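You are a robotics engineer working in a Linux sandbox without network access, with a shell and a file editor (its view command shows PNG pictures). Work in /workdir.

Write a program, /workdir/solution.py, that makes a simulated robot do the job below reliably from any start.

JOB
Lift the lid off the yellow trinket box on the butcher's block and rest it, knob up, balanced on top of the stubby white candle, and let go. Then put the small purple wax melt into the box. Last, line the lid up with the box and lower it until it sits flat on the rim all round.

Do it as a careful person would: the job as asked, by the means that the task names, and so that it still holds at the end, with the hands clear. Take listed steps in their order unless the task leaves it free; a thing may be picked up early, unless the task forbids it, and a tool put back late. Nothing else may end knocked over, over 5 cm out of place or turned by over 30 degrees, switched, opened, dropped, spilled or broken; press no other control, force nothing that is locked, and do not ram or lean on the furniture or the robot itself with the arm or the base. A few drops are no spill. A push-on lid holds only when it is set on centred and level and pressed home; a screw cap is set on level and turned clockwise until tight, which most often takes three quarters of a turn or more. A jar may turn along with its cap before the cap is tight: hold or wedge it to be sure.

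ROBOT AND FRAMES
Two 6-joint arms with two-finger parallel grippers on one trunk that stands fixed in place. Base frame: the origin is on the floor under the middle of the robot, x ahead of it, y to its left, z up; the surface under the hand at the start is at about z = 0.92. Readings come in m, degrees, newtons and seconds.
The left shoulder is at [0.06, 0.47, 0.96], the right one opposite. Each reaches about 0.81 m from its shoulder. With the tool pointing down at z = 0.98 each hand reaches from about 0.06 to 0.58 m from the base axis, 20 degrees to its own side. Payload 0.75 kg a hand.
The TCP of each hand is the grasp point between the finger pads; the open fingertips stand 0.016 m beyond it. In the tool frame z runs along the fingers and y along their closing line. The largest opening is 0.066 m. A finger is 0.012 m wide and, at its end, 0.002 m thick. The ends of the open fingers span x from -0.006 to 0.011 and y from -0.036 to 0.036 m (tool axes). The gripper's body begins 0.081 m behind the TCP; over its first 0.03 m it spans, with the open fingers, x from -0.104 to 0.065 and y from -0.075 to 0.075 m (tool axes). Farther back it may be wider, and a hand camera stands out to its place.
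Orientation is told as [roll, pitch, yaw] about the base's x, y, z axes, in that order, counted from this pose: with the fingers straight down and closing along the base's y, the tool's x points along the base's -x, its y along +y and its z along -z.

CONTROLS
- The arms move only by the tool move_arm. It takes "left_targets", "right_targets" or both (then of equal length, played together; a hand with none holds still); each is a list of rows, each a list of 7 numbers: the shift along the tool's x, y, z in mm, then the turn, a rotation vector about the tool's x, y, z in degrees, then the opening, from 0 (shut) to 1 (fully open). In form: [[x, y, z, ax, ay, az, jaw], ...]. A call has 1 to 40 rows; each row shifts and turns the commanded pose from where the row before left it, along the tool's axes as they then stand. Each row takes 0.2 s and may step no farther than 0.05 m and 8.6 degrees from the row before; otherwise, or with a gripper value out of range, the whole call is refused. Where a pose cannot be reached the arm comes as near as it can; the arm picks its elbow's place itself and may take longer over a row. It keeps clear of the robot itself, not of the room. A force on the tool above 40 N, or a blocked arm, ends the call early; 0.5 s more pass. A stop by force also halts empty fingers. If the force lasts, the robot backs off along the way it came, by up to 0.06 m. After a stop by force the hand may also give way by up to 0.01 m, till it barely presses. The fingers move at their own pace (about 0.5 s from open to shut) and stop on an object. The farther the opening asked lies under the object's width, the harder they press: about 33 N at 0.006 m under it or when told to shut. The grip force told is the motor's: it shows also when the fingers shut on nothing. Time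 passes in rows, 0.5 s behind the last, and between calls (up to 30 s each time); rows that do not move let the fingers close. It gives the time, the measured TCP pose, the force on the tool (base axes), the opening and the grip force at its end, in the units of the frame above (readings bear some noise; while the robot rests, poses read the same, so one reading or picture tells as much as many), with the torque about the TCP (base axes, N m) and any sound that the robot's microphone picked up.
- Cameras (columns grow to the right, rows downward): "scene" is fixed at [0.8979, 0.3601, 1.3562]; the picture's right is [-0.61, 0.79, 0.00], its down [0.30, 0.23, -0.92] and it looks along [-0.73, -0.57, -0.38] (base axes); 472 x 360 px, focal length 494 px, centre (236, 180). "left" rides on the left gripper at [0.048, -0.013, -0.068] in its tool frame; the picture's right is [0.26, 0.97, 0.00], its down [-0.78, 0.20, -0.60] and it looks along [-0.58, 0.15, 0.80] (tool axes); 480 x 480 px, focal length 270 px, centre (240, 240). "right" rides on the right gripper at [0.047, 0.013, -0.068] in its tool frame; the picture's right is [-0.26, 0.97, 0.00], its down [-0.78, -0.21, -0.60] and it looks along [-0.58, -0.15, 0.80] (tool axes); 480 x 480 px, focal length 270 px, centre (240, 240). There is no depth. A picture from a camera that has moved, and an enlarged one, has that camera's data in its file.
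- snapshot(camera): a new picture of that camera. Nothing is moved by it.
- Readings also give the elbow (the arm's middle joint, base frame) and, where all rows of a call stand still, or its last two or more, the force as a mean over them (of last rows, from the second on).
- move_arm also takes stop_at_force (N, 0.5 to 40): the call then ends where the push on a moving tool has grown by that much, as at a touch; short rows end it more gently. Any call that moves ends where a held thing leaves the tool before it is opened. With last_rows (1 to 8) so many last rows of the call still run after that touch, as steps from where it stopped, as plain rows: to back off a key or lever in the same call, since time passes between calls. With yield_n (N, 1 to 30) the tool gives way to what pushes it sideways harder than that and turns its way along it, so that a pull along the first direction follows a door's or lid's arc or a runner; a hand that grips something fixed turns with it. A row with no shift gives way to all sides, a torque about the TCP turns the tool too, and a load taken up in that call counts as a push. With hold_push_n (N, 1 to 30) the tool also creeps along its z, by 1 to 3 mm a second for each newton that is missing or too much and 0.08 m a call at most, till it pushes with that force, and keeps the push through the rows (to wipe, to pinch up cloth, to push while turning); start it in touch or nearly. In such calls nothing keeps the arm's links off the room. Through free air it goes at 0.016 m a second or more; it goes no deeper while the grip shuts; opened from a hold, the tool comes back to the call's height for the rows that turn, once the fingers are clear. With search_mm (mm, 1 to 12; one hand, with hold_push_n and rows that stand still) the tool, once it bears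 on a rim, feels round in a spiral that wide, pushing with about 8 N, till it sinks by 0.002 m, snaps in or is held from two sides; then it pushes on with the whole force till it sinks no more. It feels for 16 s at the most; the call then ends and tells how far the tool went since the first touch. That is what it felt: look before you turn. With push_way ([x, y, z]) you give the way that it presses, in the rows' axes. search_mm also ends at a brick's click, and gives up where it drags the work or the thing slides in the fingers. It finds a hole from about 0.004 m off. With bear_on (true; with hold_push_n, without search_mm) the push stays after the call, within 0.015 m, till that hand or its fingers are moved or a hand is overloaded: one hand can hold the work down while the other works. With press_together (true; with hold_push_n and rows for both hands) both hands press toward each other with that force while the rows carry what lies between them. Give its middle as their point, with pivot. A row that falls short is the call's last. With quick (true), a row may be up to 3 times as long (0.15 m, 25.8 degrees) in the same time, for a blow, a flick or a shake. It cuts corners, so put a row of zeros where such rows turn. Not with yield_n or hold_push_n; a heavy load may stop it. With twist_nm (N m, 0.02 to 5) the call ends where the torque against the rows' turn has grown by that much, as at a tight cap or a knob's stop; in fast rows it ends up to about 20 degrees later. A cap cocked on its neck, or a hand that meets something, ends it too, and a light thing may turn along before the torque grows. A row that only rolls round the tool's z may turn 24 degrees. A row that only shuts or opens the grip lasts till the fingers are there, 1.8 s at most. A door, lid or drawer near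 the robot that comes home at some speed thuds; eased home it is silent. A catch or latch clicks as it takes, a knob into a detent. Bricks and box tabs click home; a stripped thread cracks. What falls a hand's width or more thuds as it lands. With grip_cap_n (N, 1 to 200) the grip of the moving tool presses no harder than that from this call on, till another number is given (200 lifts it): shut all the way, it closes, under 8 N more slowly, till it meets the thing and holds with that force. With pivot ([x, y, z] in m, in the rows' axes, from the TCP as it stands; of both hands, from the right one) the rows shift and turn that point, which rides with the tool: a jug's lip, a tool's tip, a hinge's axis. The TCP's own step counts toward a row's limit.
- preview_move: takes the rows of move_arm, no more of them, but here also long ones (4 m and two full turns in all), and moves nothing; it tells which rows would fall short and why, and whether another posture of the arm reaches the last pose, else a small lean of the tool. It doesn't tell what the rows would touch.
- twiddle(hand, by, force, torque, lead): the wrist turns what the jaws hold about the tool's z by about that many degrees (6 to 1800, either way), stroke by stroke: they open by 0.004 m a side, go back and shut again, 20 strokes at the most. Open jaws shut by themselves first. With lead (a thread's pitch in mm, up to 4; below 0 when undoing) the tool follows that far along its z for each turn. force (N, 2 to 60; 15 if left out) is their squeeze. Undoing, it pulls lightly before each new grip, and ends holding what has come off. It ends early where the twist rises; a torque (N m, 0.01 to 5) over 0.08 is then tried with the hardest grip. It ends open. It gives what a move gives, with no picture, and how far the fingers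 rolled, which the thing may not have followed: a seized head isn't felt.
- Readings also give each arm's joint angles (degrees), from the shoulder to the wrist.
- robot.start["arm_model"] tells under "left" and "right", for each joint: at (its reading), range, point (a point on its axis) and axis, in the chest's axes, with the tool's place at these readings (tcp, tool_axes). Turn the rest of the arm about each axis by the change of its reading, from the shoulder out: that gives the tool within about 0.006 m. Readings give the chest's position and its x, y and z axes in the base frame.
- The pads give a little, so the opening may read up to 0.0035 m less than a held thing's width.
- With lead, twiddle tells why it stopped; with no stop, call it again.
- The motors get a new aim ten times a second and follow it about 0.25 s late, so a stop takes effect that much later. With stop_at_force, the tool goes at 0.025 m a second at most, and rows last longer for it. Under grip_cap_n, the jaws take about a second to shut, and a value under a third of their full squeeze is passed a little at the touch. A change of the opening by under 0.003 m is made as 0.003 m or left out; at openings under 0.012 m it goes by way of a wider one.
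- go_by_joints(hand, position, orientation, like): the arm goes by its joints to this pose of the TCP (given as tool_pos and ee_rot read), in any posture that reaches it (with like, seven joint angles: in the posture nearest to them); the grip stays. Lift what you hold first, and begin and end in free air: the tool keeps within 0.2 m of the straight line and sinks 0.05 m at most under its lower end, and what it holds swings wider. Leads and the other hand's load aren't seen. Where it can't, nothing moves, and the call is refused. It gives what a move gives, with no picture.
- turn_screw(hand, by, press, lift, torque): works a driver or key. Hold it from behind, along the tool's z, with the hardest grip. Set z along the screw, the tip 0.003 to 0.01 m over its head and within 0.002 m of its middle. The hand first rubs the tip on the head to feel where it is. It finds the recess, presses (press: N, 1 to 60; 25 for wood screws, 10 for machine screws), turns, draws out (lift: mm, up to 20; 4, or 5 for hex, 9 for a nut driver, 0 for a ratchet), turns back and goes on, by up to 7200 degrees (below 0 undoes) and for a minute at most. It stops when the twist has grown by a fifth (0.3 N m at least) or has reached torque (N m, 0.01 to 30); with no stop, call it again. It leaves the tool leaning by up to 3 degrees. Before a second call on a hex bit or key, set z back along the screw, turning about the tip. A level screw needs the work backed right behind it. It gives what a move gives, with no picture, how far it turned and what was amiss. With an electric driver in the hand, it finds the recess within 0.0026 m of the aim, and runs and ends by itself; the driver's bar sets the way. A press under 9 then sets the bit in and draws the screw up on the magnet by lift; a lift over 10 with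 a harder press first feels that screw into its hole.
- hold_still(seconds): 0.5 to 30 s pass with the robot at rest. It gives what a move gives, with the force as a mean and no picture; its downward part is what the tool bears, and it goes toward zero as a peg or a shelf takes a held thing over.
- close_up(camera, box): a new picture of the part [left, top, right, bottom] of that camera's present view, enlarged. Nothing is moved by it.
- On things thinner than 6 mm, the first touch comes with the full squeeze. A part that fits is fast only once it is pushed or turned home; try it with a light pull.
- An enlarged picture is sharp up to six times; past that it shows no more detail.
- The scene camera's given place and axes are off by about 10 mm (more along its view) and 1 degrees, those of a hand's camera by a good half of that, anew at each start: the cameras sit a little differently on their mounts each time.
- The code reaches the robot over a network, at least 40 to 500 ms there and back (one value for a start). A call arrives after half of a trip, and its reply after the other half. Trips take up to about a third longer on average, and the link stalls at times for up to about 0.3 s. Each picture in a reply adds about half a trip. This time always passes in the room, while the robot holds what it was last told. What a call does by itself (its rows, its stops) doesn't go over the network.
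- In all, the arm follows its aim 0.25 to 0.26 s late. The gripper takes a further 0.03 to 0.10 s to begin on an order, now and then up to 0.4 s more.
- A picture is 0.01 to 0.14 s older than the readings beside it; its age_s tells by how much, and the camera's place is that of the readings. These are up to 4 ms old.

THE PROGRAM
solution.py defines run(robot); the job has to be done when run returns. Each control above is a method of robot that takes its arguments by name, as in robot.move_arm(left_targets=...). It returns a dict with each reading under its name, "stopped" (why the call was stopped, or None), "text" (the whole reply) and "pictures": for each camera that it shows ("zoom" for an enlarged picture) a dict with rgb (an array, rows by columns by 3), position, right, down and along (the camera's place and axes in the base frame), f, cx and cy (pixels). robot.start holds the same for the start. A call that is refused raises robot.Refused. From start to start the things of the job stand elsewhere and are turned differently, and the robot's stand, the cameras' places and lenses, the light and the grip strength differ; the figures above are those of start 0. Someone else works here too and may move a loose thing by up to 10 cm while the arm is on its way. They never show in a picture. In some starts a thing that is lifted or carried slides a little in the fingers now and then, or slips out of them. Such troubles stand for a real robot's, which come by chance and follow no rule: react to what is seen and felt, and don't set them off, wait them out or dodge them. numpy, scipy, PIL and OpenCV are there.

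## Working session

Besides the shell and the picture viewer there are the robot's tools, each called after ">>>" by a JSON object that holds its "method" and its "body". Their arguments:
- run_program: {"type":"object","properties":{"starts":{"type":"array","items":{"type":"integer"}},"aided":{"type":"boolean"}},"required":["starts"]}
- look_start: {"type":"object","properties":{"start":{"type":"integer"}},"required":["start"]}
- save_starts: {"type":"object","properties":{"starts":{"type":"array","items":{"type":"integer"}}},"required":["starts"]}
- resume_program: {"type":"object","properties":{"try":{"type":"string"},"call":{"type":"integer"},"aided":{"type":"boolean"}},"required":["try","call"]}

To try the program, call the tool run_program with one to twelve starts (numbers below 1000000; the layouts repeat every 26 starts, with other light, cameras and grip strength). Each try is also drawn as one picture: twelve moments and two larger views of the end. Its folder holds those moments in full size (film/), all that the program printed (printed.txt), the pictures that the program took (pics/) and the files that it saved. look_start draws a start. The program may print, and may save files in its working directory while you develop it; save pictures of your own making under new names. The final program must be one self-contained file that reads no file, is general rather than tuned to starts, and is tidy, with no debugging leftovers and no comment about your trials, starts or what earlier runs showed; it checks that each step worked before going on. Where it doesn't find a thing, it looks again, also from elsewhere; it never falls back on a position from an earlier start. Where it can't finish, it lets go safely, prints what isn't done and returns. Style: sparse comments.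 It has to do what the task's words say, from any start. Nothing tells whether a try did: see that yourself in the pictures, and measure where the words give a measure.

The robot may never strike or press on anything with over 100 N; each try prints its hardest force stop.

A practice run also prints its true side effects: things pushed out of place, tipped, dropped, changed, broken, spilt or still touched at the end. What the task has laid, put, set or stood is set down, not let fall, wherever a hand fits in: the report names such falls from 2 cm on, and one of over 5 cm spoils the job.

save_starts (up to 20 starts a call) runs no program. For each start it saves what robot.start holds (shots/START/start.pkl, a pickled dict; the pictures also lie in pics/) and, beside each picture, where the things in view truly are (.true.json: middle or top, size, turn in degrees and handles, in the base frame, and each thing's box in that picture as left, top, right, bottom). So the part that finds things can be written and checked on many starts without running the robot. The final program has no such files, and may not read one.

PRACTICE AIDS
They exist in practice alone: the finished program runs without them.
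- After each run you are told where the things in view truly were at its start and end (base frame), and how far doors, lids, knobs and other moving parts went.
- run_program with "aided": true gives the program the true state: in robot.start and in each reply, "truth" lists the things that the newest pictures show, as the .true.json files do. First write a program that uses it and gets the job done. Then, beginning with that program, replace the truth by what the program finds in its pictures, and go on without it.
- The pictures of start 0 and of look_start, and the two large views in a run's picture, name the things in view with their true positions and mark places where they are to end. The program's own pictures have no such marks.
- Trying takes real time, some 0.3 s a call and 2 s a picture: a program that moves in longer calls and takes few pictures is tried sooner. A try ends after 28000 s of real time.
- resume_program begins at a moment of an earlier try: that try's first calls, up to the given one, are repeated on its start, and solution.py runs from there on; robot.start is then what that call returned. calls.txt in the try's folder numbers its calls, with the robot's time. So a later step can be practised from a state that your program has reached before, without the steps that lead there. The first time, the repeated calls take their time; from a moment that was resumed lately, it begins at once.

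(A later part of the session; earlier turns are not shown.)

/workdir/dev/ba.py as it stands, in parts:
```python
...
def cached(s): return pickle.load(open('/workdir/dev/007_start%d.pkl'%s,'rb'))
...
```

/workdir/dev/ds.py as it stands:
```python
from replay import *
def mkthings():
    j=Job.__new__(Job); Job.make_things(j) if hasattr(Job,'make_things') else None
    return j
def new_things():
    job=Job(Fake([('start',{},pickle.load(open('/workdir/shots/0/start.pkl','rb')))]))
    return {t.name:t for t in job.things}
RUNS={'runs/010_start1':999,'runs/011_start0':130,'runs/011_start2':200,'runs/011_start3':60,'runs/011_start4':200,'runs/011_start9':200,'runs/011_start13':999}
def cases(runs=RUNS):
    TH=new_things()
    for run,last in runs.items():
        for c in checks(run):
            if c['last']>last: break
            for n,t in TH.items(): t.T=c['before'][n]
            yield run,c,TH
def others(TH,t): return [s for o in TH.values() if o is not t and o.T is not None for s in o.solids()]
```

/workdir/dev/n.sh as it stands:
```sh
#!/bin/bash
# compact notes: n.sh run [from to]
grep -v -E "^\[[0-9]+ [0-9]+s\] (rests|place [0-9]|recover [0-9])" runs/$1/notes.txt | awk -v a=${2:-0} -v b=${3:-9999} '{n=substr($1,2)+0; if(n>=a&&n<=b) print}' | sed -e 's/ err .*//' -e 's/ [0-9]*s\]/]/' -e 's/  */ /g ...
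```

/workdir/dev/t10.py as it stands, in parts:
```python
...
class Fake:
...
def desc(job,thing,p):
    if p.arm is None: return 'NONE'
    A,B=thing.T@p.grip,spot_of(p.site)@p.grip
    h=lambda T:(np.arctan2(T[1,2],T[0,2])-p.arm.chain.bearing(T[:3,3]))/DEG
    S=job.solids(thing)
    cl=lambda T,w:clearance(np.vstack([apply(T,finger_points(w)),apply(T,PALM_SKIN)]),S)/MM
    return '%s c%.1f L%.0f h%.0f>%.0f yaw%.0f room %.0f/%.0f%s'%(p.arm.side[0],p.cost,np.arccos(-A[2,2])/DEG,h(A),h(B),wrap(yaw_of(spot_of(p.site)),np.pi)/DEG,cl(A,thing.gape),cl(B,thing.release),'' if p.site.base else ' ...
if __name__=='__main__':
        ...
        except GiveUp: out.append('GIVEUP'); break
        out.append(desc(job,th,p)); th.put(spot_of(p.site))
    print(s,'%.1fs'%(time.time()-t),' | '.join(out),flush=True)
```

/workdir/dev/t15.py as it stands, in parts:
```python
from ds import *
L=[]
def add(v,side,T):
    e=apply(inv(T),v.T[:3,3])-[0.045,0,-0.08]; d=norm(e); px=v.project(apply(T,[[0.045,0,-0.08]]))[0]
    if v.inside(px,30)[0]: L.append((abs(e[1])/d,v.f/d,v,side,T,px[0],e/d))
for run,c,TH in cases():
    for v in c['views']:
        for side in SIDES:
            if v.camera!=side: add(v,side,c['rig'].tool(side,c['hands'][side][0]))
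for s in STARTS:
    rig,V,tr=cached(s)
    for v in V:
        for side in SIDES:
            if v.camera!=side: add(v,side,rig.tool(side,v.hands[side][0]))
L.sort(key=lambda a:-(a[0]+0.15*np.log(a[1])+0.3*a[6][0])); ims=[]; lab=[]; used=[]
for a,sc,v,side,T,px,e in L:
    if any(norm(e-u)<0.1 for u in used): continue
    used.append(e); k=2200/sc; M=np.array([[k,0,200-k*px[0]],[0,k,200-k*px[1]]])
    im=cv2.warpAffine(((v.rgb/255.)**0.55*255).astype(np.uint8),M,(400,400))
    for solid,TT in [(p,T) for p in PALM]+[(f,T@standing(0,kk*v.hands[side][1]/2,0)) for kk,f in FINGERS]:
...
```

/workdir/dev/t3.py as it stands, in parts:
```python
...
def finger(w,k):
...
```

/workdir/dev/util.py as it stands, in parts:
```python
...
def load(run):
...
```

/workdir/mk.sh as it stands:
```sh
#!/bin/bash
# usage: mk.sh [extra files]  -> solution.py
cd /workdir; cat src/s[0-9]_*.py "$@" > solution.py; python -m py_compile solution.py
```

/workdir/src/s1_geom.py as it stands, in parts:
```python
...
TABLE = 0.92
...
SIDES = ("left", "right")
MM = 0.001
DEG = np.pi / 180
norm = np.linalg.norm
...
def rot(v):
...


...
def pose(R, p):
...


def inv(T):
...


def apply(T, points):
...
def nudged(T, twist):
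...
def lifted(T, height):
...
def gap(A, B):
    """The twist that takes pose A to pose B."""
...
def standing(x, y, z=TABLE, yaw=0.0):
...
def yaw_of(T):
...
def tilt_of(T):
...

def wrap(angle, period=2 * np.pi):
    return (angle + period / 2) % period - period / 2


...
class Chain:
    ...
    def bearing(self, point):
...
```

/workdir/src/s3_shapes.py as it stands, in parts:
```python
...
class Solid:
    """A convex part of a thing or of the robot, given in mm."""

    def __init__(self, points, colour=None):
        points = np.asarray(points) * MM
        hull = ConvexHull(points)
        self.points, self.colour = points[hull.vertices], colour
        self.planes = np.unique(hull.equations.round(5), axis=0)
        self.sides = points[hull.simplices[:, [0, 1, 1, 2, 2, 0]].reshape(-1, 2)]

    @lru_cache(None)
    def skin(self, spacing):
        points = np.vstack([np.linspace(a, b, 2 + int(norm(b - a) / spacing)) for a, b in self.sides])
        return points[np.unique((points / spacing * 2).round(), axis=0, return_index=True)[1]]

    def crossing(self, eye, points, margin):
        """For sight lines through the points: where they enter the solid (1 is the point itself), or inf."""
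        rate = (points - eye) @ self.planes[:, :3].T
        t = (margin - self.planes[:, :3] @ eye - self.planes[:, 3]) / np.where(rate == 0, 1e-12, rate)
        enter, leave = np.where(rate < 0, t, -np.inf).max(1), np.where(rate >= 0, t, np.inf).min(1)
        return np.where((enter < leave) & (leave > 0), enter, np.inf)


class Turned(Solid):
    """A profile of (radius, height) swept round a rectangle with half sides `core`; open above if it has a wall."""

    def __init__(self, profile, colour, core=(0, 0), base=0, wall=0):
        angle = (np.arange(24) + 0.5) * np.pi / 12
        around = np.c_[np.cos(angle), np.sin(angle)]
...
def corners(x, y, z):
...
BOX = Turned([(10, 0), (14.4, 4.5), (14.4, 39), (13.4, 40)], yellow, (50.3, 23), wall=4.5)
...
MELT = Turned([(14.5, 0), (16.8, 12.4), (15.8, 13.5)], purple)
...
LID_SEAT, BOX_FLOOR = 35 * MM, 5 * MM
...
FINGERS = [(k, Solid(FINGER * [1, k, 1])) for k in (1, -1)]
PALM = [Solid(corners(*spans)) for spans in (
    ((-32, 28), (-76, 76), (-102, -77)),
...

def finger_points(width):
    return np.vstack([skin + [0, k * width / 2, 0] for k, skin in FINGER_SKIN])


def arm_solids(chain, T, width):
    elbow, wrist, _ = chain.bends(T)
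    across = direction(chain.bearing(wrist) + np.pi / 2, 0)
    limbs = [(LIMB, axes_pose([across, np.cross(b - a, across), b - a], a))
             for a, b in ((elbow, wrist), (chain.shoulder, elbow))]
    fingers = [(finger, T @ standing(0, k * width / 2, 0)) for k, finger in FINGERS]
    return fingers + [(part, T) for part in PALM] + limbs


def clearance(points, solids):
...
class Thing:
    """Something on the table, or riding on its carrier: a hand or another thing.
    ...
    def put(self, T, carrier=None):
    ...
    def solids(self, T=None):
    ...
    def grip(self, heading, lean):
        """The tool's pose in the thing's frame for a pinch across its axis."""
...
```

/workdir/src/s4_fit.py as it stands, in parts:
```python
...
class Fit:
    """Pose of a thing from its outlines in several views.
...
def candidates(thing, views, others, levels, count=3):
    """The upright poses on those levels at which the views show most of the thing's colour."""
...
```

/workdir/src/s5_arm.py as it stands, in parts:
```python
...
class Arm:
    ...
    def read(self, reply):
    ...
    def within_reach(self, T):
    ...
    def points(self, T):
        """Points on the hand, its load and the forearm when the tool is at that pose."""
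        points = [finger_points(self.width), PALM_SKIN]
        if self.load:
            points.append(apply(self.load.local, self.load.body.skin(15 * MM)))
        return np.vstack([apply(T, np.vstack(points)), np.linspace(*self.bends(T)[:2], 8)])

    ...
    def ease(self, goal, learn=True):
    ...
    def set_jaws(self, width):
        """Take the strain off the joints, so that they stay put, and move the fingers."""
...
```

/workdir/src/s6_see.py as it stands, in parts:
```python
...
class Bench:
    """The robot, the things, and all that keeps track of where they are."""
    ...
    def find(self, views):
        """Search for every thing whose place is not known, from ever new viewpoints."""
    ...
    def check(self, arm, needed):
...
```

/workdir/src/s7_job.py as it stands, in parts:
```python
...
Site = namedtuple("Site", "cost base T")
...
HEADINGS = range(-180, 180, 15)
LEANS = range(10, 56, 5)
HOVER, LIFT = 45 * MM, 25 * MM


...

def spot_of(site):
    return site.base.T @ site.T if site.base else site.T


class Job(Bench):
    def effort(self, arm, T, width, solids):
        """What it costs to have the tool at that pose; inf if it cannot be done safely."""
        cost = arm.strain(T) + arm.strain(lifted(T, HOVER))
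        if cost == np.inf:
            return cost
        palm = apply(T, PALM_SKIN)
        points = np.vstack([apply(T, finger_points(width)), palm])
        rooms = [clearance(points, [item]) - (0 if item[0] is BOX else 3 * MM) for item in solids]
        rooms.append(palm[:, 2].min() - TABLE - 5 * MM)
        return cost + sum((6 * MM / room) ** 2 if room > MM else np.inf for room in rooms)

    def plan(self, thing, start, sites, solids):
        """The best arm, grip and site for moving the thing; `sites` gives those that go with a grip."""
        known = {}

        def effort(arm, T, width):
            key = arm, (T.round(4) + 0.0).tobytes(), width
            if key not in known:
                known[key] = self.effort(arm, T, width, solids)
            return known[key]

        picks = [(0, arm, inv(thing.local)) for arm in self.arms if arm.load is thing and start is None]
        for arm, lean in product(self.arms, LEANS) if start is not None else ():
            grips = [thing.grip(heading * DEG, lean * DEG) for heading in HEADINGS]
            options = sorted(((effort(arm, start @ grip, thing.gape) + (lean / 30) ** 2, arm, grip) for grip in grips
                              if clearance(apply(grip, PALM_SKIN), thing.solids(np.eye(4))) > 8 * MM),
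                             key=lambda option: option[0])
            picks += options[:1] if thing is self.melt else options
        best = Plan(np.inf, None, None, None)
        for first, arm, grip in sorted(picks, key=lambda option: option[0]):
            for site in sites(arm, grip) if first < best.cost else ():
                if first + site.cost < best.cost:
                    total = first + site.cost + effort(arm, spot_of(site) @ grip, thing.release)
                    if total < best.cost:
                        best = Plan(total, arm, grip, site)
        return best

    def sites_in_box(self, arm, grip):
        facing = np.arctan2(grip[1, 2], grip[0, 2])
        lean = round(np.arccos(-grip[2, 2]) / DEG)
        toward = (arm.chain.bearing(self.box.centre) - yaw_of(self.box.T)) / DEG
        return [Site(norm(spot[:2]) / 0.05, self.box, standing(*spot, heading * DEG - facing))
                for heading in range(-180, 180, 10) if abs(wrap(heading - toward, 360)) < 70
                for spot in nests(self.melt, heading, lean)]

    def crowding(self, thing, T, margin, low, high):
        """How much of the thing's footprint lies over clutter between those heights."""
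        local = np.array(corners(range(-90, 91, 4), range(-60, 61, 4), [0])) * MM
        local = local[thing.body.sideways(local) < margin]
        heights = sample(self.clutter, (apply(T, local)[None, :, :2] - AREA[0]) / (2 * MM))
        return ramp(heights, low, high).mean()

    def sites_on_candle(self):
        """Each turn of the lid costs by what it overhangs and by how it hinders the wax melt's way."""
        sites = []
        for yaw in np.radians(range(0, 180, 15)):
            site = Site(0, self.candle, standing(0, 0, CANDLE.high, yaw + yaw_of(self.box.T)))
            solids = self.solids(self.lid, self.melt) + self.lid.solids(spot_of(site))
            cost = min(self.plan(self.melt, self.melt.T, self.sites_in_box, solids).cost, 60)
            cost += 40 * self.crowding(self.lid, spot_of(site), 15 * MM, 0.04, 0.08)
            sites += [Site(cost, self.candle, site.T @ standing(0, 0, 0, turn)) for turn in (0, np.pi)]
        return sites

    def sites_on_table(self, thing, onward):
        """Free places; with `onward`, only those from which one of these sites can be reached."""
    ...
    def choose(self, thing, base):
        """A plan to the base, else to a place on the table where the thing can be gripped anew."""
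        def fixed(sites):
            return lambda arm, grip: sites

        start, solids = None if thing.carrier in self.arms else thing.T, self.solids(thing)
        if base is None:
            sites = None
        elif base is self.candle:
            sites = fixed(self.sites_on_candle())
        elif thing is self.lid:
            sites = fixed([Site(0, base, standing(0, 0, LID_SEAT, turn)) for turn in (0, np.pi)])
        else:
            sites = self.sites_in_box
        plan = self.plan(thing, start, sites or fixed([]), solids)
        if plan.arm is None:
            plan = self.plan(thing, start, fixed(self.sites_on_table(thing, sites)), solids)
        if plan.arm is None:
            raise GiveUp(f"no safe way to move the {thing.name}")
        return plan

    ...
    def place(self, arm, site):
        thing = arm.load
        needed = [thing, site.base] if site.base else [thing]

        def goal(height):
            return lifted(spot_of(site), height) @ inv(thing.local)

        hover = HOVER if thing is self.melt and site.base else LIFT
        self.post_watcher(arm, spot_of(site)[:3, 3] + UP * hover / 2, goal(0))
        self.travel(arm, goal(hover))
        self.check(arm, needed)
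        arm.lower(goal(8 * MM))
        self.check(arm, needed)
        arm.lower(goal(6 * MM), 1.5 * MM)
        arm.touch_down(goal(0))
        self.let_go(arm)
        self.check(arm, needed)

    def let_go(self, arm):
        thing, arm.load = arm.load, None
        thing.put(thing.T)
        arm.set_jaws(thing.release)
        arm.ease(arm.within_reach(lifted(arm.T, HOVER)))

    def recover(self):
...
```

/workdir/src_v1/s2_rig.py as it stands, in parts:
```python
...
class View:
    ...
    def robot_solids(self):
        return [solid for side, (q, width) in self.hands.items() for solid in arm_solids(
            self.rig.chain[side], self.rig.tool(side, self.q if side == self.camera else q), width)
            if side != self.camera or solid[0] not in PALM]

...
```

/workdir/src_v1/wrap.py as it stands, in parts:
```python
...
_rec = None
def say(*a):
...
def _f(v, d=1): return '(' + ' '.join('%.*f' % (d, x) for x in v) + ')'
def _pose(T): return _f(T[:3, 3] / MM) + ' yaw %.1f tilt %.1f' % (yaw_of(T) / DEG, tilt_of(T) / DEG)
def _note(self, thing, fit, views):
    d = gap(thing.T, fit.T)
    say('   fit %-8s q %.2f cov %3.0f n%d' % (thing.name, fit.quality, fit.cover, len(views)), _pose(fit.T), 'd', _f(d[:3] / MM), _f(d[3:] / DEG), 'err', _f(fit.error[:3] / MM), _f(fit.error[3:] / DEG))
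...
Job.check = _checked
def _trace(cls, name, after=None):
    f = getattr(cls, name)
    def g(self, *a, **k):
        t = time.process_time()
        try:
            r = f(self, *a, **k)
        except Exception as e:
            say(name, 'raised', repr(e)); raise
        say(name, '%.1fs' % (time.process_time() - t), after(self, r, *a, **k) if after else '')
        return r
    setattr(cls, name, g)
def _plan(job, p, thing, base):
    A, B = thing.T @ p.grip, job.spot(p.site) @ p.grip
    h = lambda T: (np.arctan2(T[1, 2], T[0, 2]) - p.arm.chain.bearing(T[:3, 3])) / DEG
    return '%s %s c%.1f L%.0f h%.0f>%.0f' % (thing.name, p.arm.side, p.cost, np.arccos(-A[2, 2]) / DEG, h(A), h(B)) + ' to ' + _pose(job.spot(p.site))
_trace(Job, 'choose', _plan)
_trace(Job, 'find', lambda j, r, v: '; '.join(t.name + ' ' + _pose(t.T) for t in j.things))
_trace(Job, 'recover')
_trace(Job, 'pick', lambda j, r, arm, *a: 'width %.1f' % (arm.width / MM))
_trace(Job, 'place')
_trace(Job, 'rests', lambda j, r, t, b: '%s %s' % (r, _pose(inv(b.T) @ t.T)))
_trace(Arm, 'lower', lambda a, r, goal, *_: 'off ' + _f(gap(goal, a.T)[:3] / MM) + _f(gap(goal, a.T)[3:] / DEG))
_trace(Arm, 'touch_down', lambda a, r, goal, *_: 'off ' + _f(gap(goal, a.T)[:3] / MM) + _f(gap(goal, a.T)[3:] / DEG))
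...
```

View /workdir/v.png

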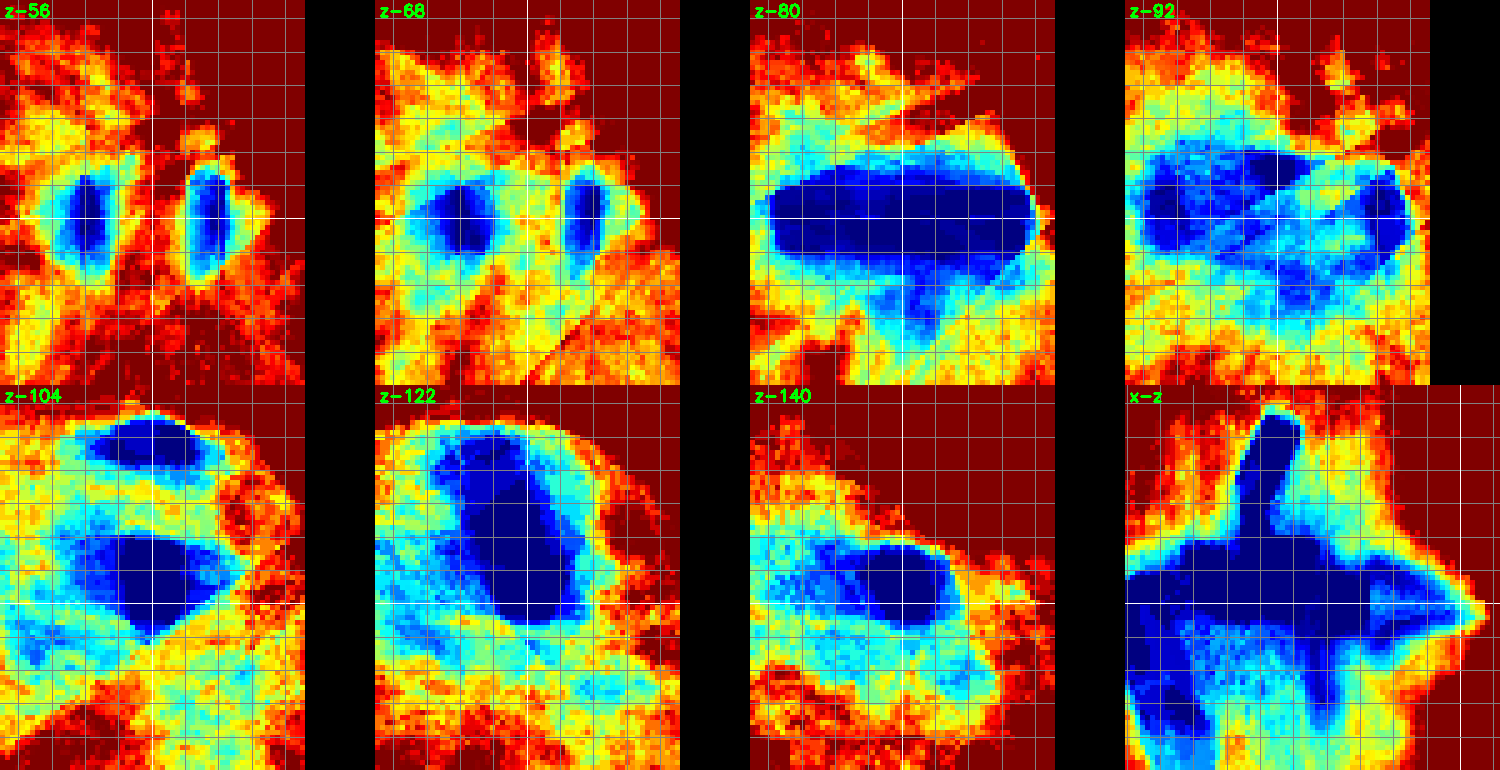

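```bash
cd /workdir && sed -i "s/t.T=c\['before'\]\[n\]/t.put(c['before'][n])/" dev/ds.py && python dev/t15.py
```

```text
(no output)
```

View /workdir/v.png

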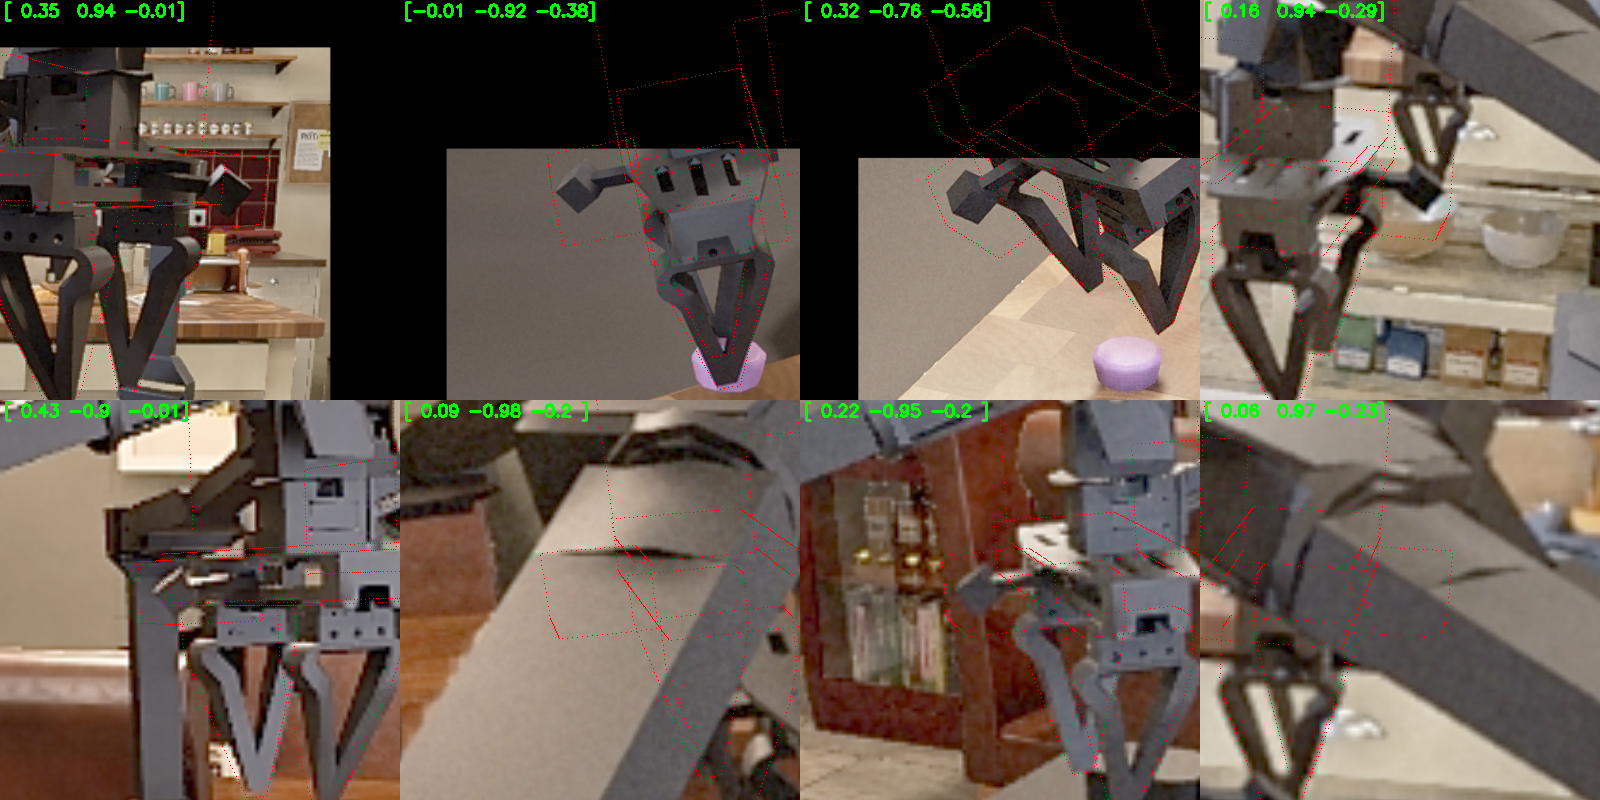

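```bash
cd /workdir && python - <<'EOF'
p='/workdir/src/s3_shapes.py'; s=open(p).read()
a=s.index("PALM = ["); b=s.index("def finger_points")
s=s[:a]+'''CAMERA = np.array(corners((45, 66), (-25, -4), (-83, -74)) + corners((50, 58), (-25, -4), (-90, -67))
                  + corners([25], (-14, 0), (-90, -80)))
HOUSING = [Solid(corners(*spans)) for spans in (((-32, 28), (-76, 76), (-102, -77)),
                                                ((-40, 32), (-32, 32), (-225, -100)),
                                                ((-112, -30), (-35, 35), (-140, -90)))]
PALM = {side: HOUSING + [Solid(CAMERA * [1, k, 1])] for side, k in zip(SIDES, (1, -1))}
LIMB = Solid(corners((-40, 40), (-40, 40), (-30, 330)))
FINGER_SKIN = [(k, finger.skin(5 * MM)) for k, finger in FINGERS]
PALM_SKIN = {side: np.vstack([part.skin(12 * MM) for part in PALM[side]]) for side in SIDES}


'''+s[b:]
s=s.replace("for part in PALM] + limbs","for part in PALM[chain.side]] + limbs")
open(p,'w').write(s)
p='/workdir/src/s2_rig.py'; s=open(p).read()
s=s.replace("solid[0] not in PALM]","solid[0] not in PALM[side]]")
open(p,'w').write(s)
p='/workdir/src/s5_arm.py'; s=open(p).read()
s=s.replace("points = [finger_points(self.width), PALM_SKIN]","points = [finger_points(self.width), PALM_SKIN[self.side]]")
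open(p,'w').write(s)
p='/workdir/src/s7_job.py'; s=open(p).read()
a=s.index("@lru_cache(None)\ndef nests"); b=s.index("def spot_of")
s=s[:a]+'''@lru_cache(None)
def nests(melt, lean):
    """Poses of the melt in the box, with their costs, that leave room for fingers leaning so."""
    held = np.vstack([apply(melt.grip(0, lean * DEG), finger_points(melt.release)), MELT.points])
    inner, found = BOX.core + BOX.radius - BOX.wall, []
    for heading, bank, drop in product(range(-180, 180, 10), (0, -10, 10, -20, 20), (0, 10)):
        T = standing(0, 0, BOX_FLOOR + drop * MM + MELT.radius * abs(np.sin(bank * DEG)), heading * DEG)
        T = T @ pose(rot([bank * DEG, 0, 0]), 0)
        points = apply(T, held)
        points = points[points[:, 2] < BOX.high + 2 * MM, :2]
        middle, room = (points.max(0) + points.min(0)) / 2, inner - np.ptp(points, axis=0) / 2
        for k in (0, -1, 1) if room.min() > 1.5 * MM else ():
            shift = [k * max(room[0] - 9 * MM, 0), 0] - middle
            found.append((abs(k) / 2 + (bank / 9) ** 2 + drop, heading, nudged(T, np.r_[shift, 0, 0, 0, 0])))
    return sorted(found, key=lambda item: item[0])


'''+s[b:]
s=s.replace("LEANS = range(10, 56, 5)","LEANS = range(0, 56, 5)")
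s=s.replace("palm = apply(T, PALM_SKIN)","palm = apply(T, PALM_SKIN[arm.side])").replace("apply(grip, PALM_SKIN)","apply(grip, PALM_SKIN[arm.side])")
a=s.index("    def sites_in_box"); b=s.index("    def crowding")
s=s[:a]+'''    def sites_in_box(self, arm, grip):
        facing = standing(0, 0, 0, np.pi / 2 - np.arctan2(grip[1, 1], grip[0, 1]))
        toward = (arm.chain.bearing(self.box.centre) - yaw_of(self.box.T)) / DEG
        return [Site(cost, self.box, T @ facing) for cost, heading, T in nests(self.melt, round(lean_of(grip) / DEG))
                if abs(wrap(heading - toward, 360)) < 75]

'''+s[b:]
s=s.replace('''        if plan.arm is None:
            plan = self.plan(thing, start, fixed(self.sites_on_table(thing, sites)), solids)
''','''        if plan.cost > AWKWARD and (thing is self.melt or plan.arm is None):
            detour = self.plan(thing, start, fixed(self.sites_on_table(thing, sites)), solids)
            plan = min(plan, detour, key=lambda option: option.cost)
''')
s=s.replace("HOVER, LIFT = 45 * MM, 25 * MM","HOVER, LIFT = 45 * MM, 25 * MM\nAWKWARD = 20")
s=s.replace('''        self.let_go(arm)
        self.check(arm, needed)

    def let_go(self, arm):
        thing, arm.load = arm.load, None
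        thing.put(thing.T)
        arm.set_jaws(thing.release)
        arm.ease(arm.within_reach(lifted(arm.T, HOVER)))
''','''        level = TABLE + BOX_FLOOR if thing is self.melt and site.base else spot_of(site)[2, 3]
        arm.load = None
        thing.put(standing(*thing.T[:2, 3], level, yaw_of(thing.T)))
        arm.set_jaws(thing.release)
        arm.ease(arm.within_reach(lifted(arm.T, HOVER)))
        self.check(arm, needed)
''')
open(p,'w').write(s)
p='/workdir/src/s1_geom.py'; s=open(p).read()
s=s.replace('''def wrap(''','''def lean_of(tool):
    return np.pi - tilt_of(tool)


def wrap(''')
open(p,'w').write(s)
p='/workdir/dev/t10.py'; s=open(p).read()
s=s.replace("np.arctan2(T[1,2],T[0,2])-p.arm","np.arctan2(T[1,1],T[0,1])-np.pi/2-p.arm").replace("apply(T,PALM_SKIN)]),S)/MM","apply(T,PALM_SKIN[p.arm.side])]),[x for x in S if (x[0] is BOX)==bx])/MM").replace("cl=lambda T,w:","cl=lambda T,w,bx=False:")
s=s.replace("room %.0f/%.0f%s'","room %.0f/%.0f box%.0f t%.0f z%.0f%s'").replace("cl(B,thing.release),","cl(B,thing.release),cl(B,thing.release,True),tilt_of(spot_of(p.site))/DEG,(spot_of(p.site)[2,3]-TABLE)/MM,")
s=s.replace("' | '.join(out)","' | '.join([o[:18] if k!=1 else o for k,o in enumerate(out)])")
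s=s.replace("th.put(spot_of(p.site))","th.put(spot_of(p.site) if th is job.lid else standing(*spot_of(p.site)[:2,3]))")
open(p,'w').write(s)
EOF
time python dev/t10.py 2>&1 | cut -c1-170
```

```text
0 4.8s r c3.7 L25 h9>4 ya | r c2.4 L20 h8>44 yaw20 room 20/64 box11 t10 z8 | r c1.2 L25 h4>9 ya
1 4.9s l c5.2 L45 h7>1 ya | r c1.7 L20 h1>-313 yaw45 room 272/137 box11 t0 z5 | l c3.5 L45 h1>7 ya
2 6.4s l c5.7 L35 h16>-13 | l c3.3 L20 h11>-35 yaw-35 room 98/13 box11 t10 z8 | l c2.4 L35 h-13>16
3 5.8s r c3.9 L30 h-6>-6  | r c2.3 L20 h5>44 yaw20 room 35/38 box11 t10 z8 | r c1.6 L30 h-6>-6 
4 7.0s l c4.3 L30 h-6>2 y | l c3.0 L25 h-1>-41 yaw-20 room 206/98 box9 t10 z8 | l c1.3 L30 h2>-6 y
5 12.4s l c9.6 L25 h20>-20 | l c8.0 L15 h1>-45 yaw-22 room 215/7 box14 t20 z11 | l c1.6 L25 h-20>20
6 4.8s l c4.6 L30 h-6>7 y | l c3.1 L25 h5>-41 yaw-35 room 133/37 box9 t10 z8 | l c1.5 L30 h7>-6 y
7 7.2s l c6.2 L30 h1>-0 y | l c5.0 L35 h4>-25 yaw-10 room 207/66 box5 t10 z8 | l c1.2 L30 h-0>1 y
8 6.4s l c6.8 L30 h1>-3 y | r c5.6 L35 h8>21 yaw25 room 291/107 box5 t10 z8 | l c1.3 L30 h-3>1 y
9 7.0s l c4.3 L30 h-6>5 y | l c3.0 L25 h0>-41 yaw-20 room 240/58 box9 t10 z8 | l c1.3 L30 h5>-6 y
10 5.1s l c5.2 L45 h7>-1 y | r c1.7 L20 h2>-313 yaw45 room 302/152 box11 t0 z5 | l c3.6 L45 h-1>7 y
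11 5.1s l c6.4 L30 h1>-5 y | r c5.2 L35 h4>21 yaw25 room 284/152 box5 t10 z8 | l c1.3 L30 h-5>1 y
12 6.1s l c1.8 L25 h8>5 ya | l c0.6 L10 h7>-51 yaw-30 room 290/44 box14 t0 z5 | l c1.2 L25 h5>8 ya
13 7.2s l c6.4 L35 h16>0 y | l c4.5 L30 h-3>-35 yaw-20 room 128/15 box8 t10 z8 | l c2.0 L35 h0>16 y
14 6.9s l c3.0 L25 h5>0 ya | l c2.1 L20 h-0>-45 yaw-20 room 256/122 box11 t10 z8 | l c0.9 L25 h0>5 ya
15 5.1s l c6.5 L30 h1>-4 y | r c5.3 L35 h2>21 yaw25 room 250/129 box5 t10 z8 | l c1.3 L30 h-4>1 y
16 6.2s l c2.6 L20 h-3>26  | l c1.7 L15 h-2>-37 yaw-20 room 32/25 box10 t0 z5 | l c1.0 L20 h26>-3 
17 7.6s l c8.2 L40 h1>4 ya | r c5.9 L35 h-230>21 yaw70 room 154/15 box5 t10 z8 | l c2.4 L40 h4>1 ya
18 9.2s l c3.7 L20 h12>-13 | l c2.8 L10 h0>-37 yaw-20 room 102/11 box8 t0 z5 | l c0.9 L20 h-13>12
19 5.4s l c2.5 L25 h-3>-5  | l c1.5 L20 h-6>-48 yaw-30 room 143/34 box11 t0 z5 | l c1.0 L25 h-5>-3 
20 8.0s l c6.4 L30 h-6>5 y | l c5.1 L35 h-2>-31 yaw-10 room 131/22 box5 t10 z8 | l c1.4 L30 h5>-6 y
21 4.0s l c1.7 L15 h8>3 ya | l c1.3 L20 h5>-51 yaw-45 room 156/48 box11 t0 z5 | l c0.5 L15 h3>8 ya
22 5.7s l c5.3 L45 h7>0 ya | r c1.8 L20 h6>-313 yaw30 room 68/62 box11 t0 z5 | l c3.6 L45 h0>7 ya
23 4.4s l c5.8 L45 h7>5 ya | r c2.0 L20 h25>-313 yaw30 room 249/164 box11 t0 z5 | l c3.8 L45 h5>7 ya
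24 5.7s r c6.3 L45 h-6>-7  | r c2.2 L20 h-6>44 yaw35 room 86/67 box11 t10 z8 | r c4.1 L45 h-7>-6 
25 12.9s l c8.3 L30 h-6>41  | l c6.2 L25 h70>-32 yaw-85 room 29/8 box7 t10 z8 | l c2.1 L30 h41>-6 
real	2m52.042s
user	2m52.042s
sys	0m0.075s
```

```bash
cd /workdir && python - <<'EOF'
p='/workdir/src/s7_job.py'; s=open(p).read()
s=s.replace('''        rooms = [clearance(points, [item]) - (0 if item[0] is BOX else 3 * MM) for item in solids]
        rooms.append(palm[:, 2].min() - TABLE - 5 * MM)
        return cost + sum((6 * MM / room) ** 2 if room > MM else np.inf for room in rooms)
''','''        rooms = [clearance(points, [item]) / (6 * MM if item[0] is BOX else 20 * MM) for item in solids]
        rooms.append((palm[:, 2].min() - TABLE) / (20 * MM))
        return cost + sum(room ** -2 if room > 0.2 else np.inf for room in rooms)
''')
open(p,'w').write(s)
p='/workdir/src/wrap.py'; s=open(p).read()
a=s.index("def _note("); b=s.index("def _trace(")
s=s[:a]+'''_track = Bench.track
def _tracked(self, thing, views, freedom):
    fit = _track(self, thing, views, freedom)
    d = gap(thing.T, fit.T)
    say('   fit %-8s q %.2f cov %3.0f n%d' % (thing.name + '*' * (thing.carrier in self.arms), fit.quality, fit.cover, len(views)), _pose(fit.T), 'd', _f(d[:3] / MM), _f(d[3:] / DEG), 'err', _f(fit.error[:3] / MM), _f(fit.error[3:] / DEG))
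    return fit
Bench.track = _tracked
def _dump(name):
    f = getattr(Bench, name)
    def g(self, *a, **k):
        first = _rec.n
        before = {t.name: t.T for t in self.things}
        try:
            return f(self, *a, **k)
        finally:
            arm = a[0] if name != 'look_over' else self.arms[0]
            needed = a[1] if name == 'check' else a[1:]
            slack = [(v.camera, v.given, v.slack) for v in self.rig.views[-3:]]
            pickle.dump(dict(first=first, last=_rec.n, x=self.rig.x, slack=slack, side=arm.side, needed=[t.name for t in needed],
                             before=before, after={t.name: t.T for t in self.things}, load=arm.load.name if arm.load else None,
                             hands={a.side: (a.q, a.width) for a in self.arms}), _checks)
            _checks.flush()
    setattr(Bench, name, g)
_dump('check'); _dump('glance'); _dump('look_over')
'''+s[b:]
a=s.index("def _plan("); b=s.index("_trace(Job, 'recover')")
s=s[:a]+'''def _plan(job, p, thing, base):
    A, B = thing.T @ p.grip, spot_of(p.site) @ p.grip
    h = lambda T: wrap(np.arctan2(T[1, 1], T[0, 1]) - np.pi / 2 - p.arm.chain.bearing(T[:3, 3])) / DEG
    return '%s %s c%.1f L%.0f h%.0f>%.0f' % (thing.name, p.arm.side, p.cost, lean_of(A) / DEG, h(A), h(B)) + ' to ' + _pose(spot_of(p.site))
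_trace(Job, 'choose', _plan)
_trace(Bench, 'search', lambda j, r, t, *a: '%s q %.2f cov %.0f %s' % (t.name, r.quality, r.cover, _pose(r.T)) if r else t.name + ' none')
'''+s[b:]
s=s.replace("""_trace(Job, 'rests', lambda j, r, t, b: '%s %s' % (r, _pose(inv(b.T) @ t.T)))\n""","")
s=s.replace("_trace(Job, 'place')","_trace(Job, 'place', lambda j, r, *a: 'RESULT ' + '; '.join('%s on %s %s' % (t.name, t.carrier.name, _pose(t.local)) for t in j.things if t.carrier))")
open(p,'w').write(s)
EOF
sed -i 's/(rests|place \[0-9\]|recover \[0-9\])/(recover [0-9])/' dev/n.sh
cat > dev/t16.py <<'EOF'
# search: true and false qualities on surveys
from ds import *
for s in STARTS:
    rig,V,tr=cached(s); views=[v for v in V if v.zoom==(v.camera=='scene')]
    job=Job(Fake([('start',{},pickle.load(open('/workdir/shots/0/start.pkl','rb')))])); job.find(views); line=''
    for sub in (views,views[5:6]+views[12:13]+views[2:3]):
      for t in job.things:
        T=t.T; fr=np.where(t.freedom > MM, np.r_[[30 * MM] * 3, [25 * DEG] * 3], t.freedom); oth=job.solids(t)
        f=Fit(t.parts,T,sub,oth,fr,14)
        hs={'wax melt':[0,BOX_FLOOR],'lid':[0,.02,.04,.085]}.get(t.name,[0])
        F=[Fit(t.parts,g,sub,oth,fr,14) for g in candidates(t,sub,oth,TABLE+np.array(hs))]
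        F=[x for x in F if norm(gap(x.T,T)[:3])>0.01 and x.cover>20]
        line+=' %s %.2f/%.2f'%(t.name[0],f.quality,max([x.quality for x in F]+[0]))
      line+=' |'
    print(s,line,flush=True)
EOF
./mk.sh src/wrap.py; time python dev/t16.py
```

```text
0  b 0.96/0.00 c 0.87/0.27 l 0.92/0.00 w 0.87/0.00 | b 0.94/0.20 c 0.58/0.20 l 0.95/0.00 w 0.00/0.00 |
1  b 0.97/0.00 c 0.99/0.21 l 0.94/0.00 w 0.88/0.00 | b 0.94/0.21 c 0.93/0.10 l 0.95/0.00 w 0.10/0.00 |
5  b 0.96/0.24 c 0.99/0.12 l 0.90/0.00 w 0.79/0.00 | b 0.92/0.27 c 0.98/0.18 l 0.89/0.00 w 0.39/0.00 |
7  b 0.98/0.24 c 0.98/0.06 l 0.91/0.00 w 0.89/0.00 | b 0.92/0.11 c 0.95/0.14 l 0.90/0.15 w 0.10/0.00 |
10  b 0.97/0.00 c 0.97/0.13 l 0.92/0.10 w 0.85/0.00 | b 0.88/0.00 c 0.96/0.15 l 0.89/0.00 w 0.67/0.00 |
12  b 0.96/0.28 c 0.97/0.09 l 0.94/0.00 w 0.72/0.00 | b 0.83/0.45 c 0.61/0.17 l 0.92/0.00 w 0.00/0.00 |
15  b 0.99/0.00 c 0.99/0.20 l 0.95/0.00 w 0.73/0.00 | b 0.93/0.41 c 0.96/0.18 l 0.90/0.00 w 0.58/0.00 |
17  b 0.99/0.00 c 0.96/0.13 l 0.93/0.00 w 0.93/0.00 | b 0.94/0.22 c 0.96/0.14 l 0.87/0.00 w 0.09/0.00 |
18  b 0.96/0.15 c 0.99/0.28 l 0.84/0.12 w 0.71/0.00 | b 0.89/0.37 c 0.98/0.19 l 0.74/0.00 w 0.57/0.00 |
19  b 0.97/0.16 c 0.99/0.16 l 0.90/0.00 w 0.88/0.00 | b 0.93/0.23 c 0.91/0.17 l 0.88/0.00 w 0.95/0.00 |
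24  b 0.96/0.22 c 0.98/0.27 l 0.91/0.00 w 0.71/0.00 | b 0.92/0.34 c 0.96/0.34 l 0.93/0.00 w 0.00/0.00 |
25  b 0.98/0.37 c 0.89/0.16 l 0.93/0.00 w 0.79/0.00 | b 0.93/0.30 c 0.86/0.23 l 0.90/0.00 w 0.10/0.00 |
real	2m5.951s
user	2m5.308s
sys	0m1.388s
```

```bash
cd /workdir && ls && wc -l src/*.py solution.py
```

```text
__pycache__
dev
mk.sh
pics
runs
shots
solution.py
src
src_v1
start0
v.png
v2.png
    58 src/kin.py
    24 src/mv0.py
    13 src/rec.py
   176 src/s1_geom.py
   189 src/s2_rig.py
   175 src/s3_shapes.py
   172 src/s4_fit.py
   118 src/s5_arm.py
   231 src/s6_see.py
   236 src/s7_job.py
    77 src/wrap.py
  1374 solution.py
  2843 total
```

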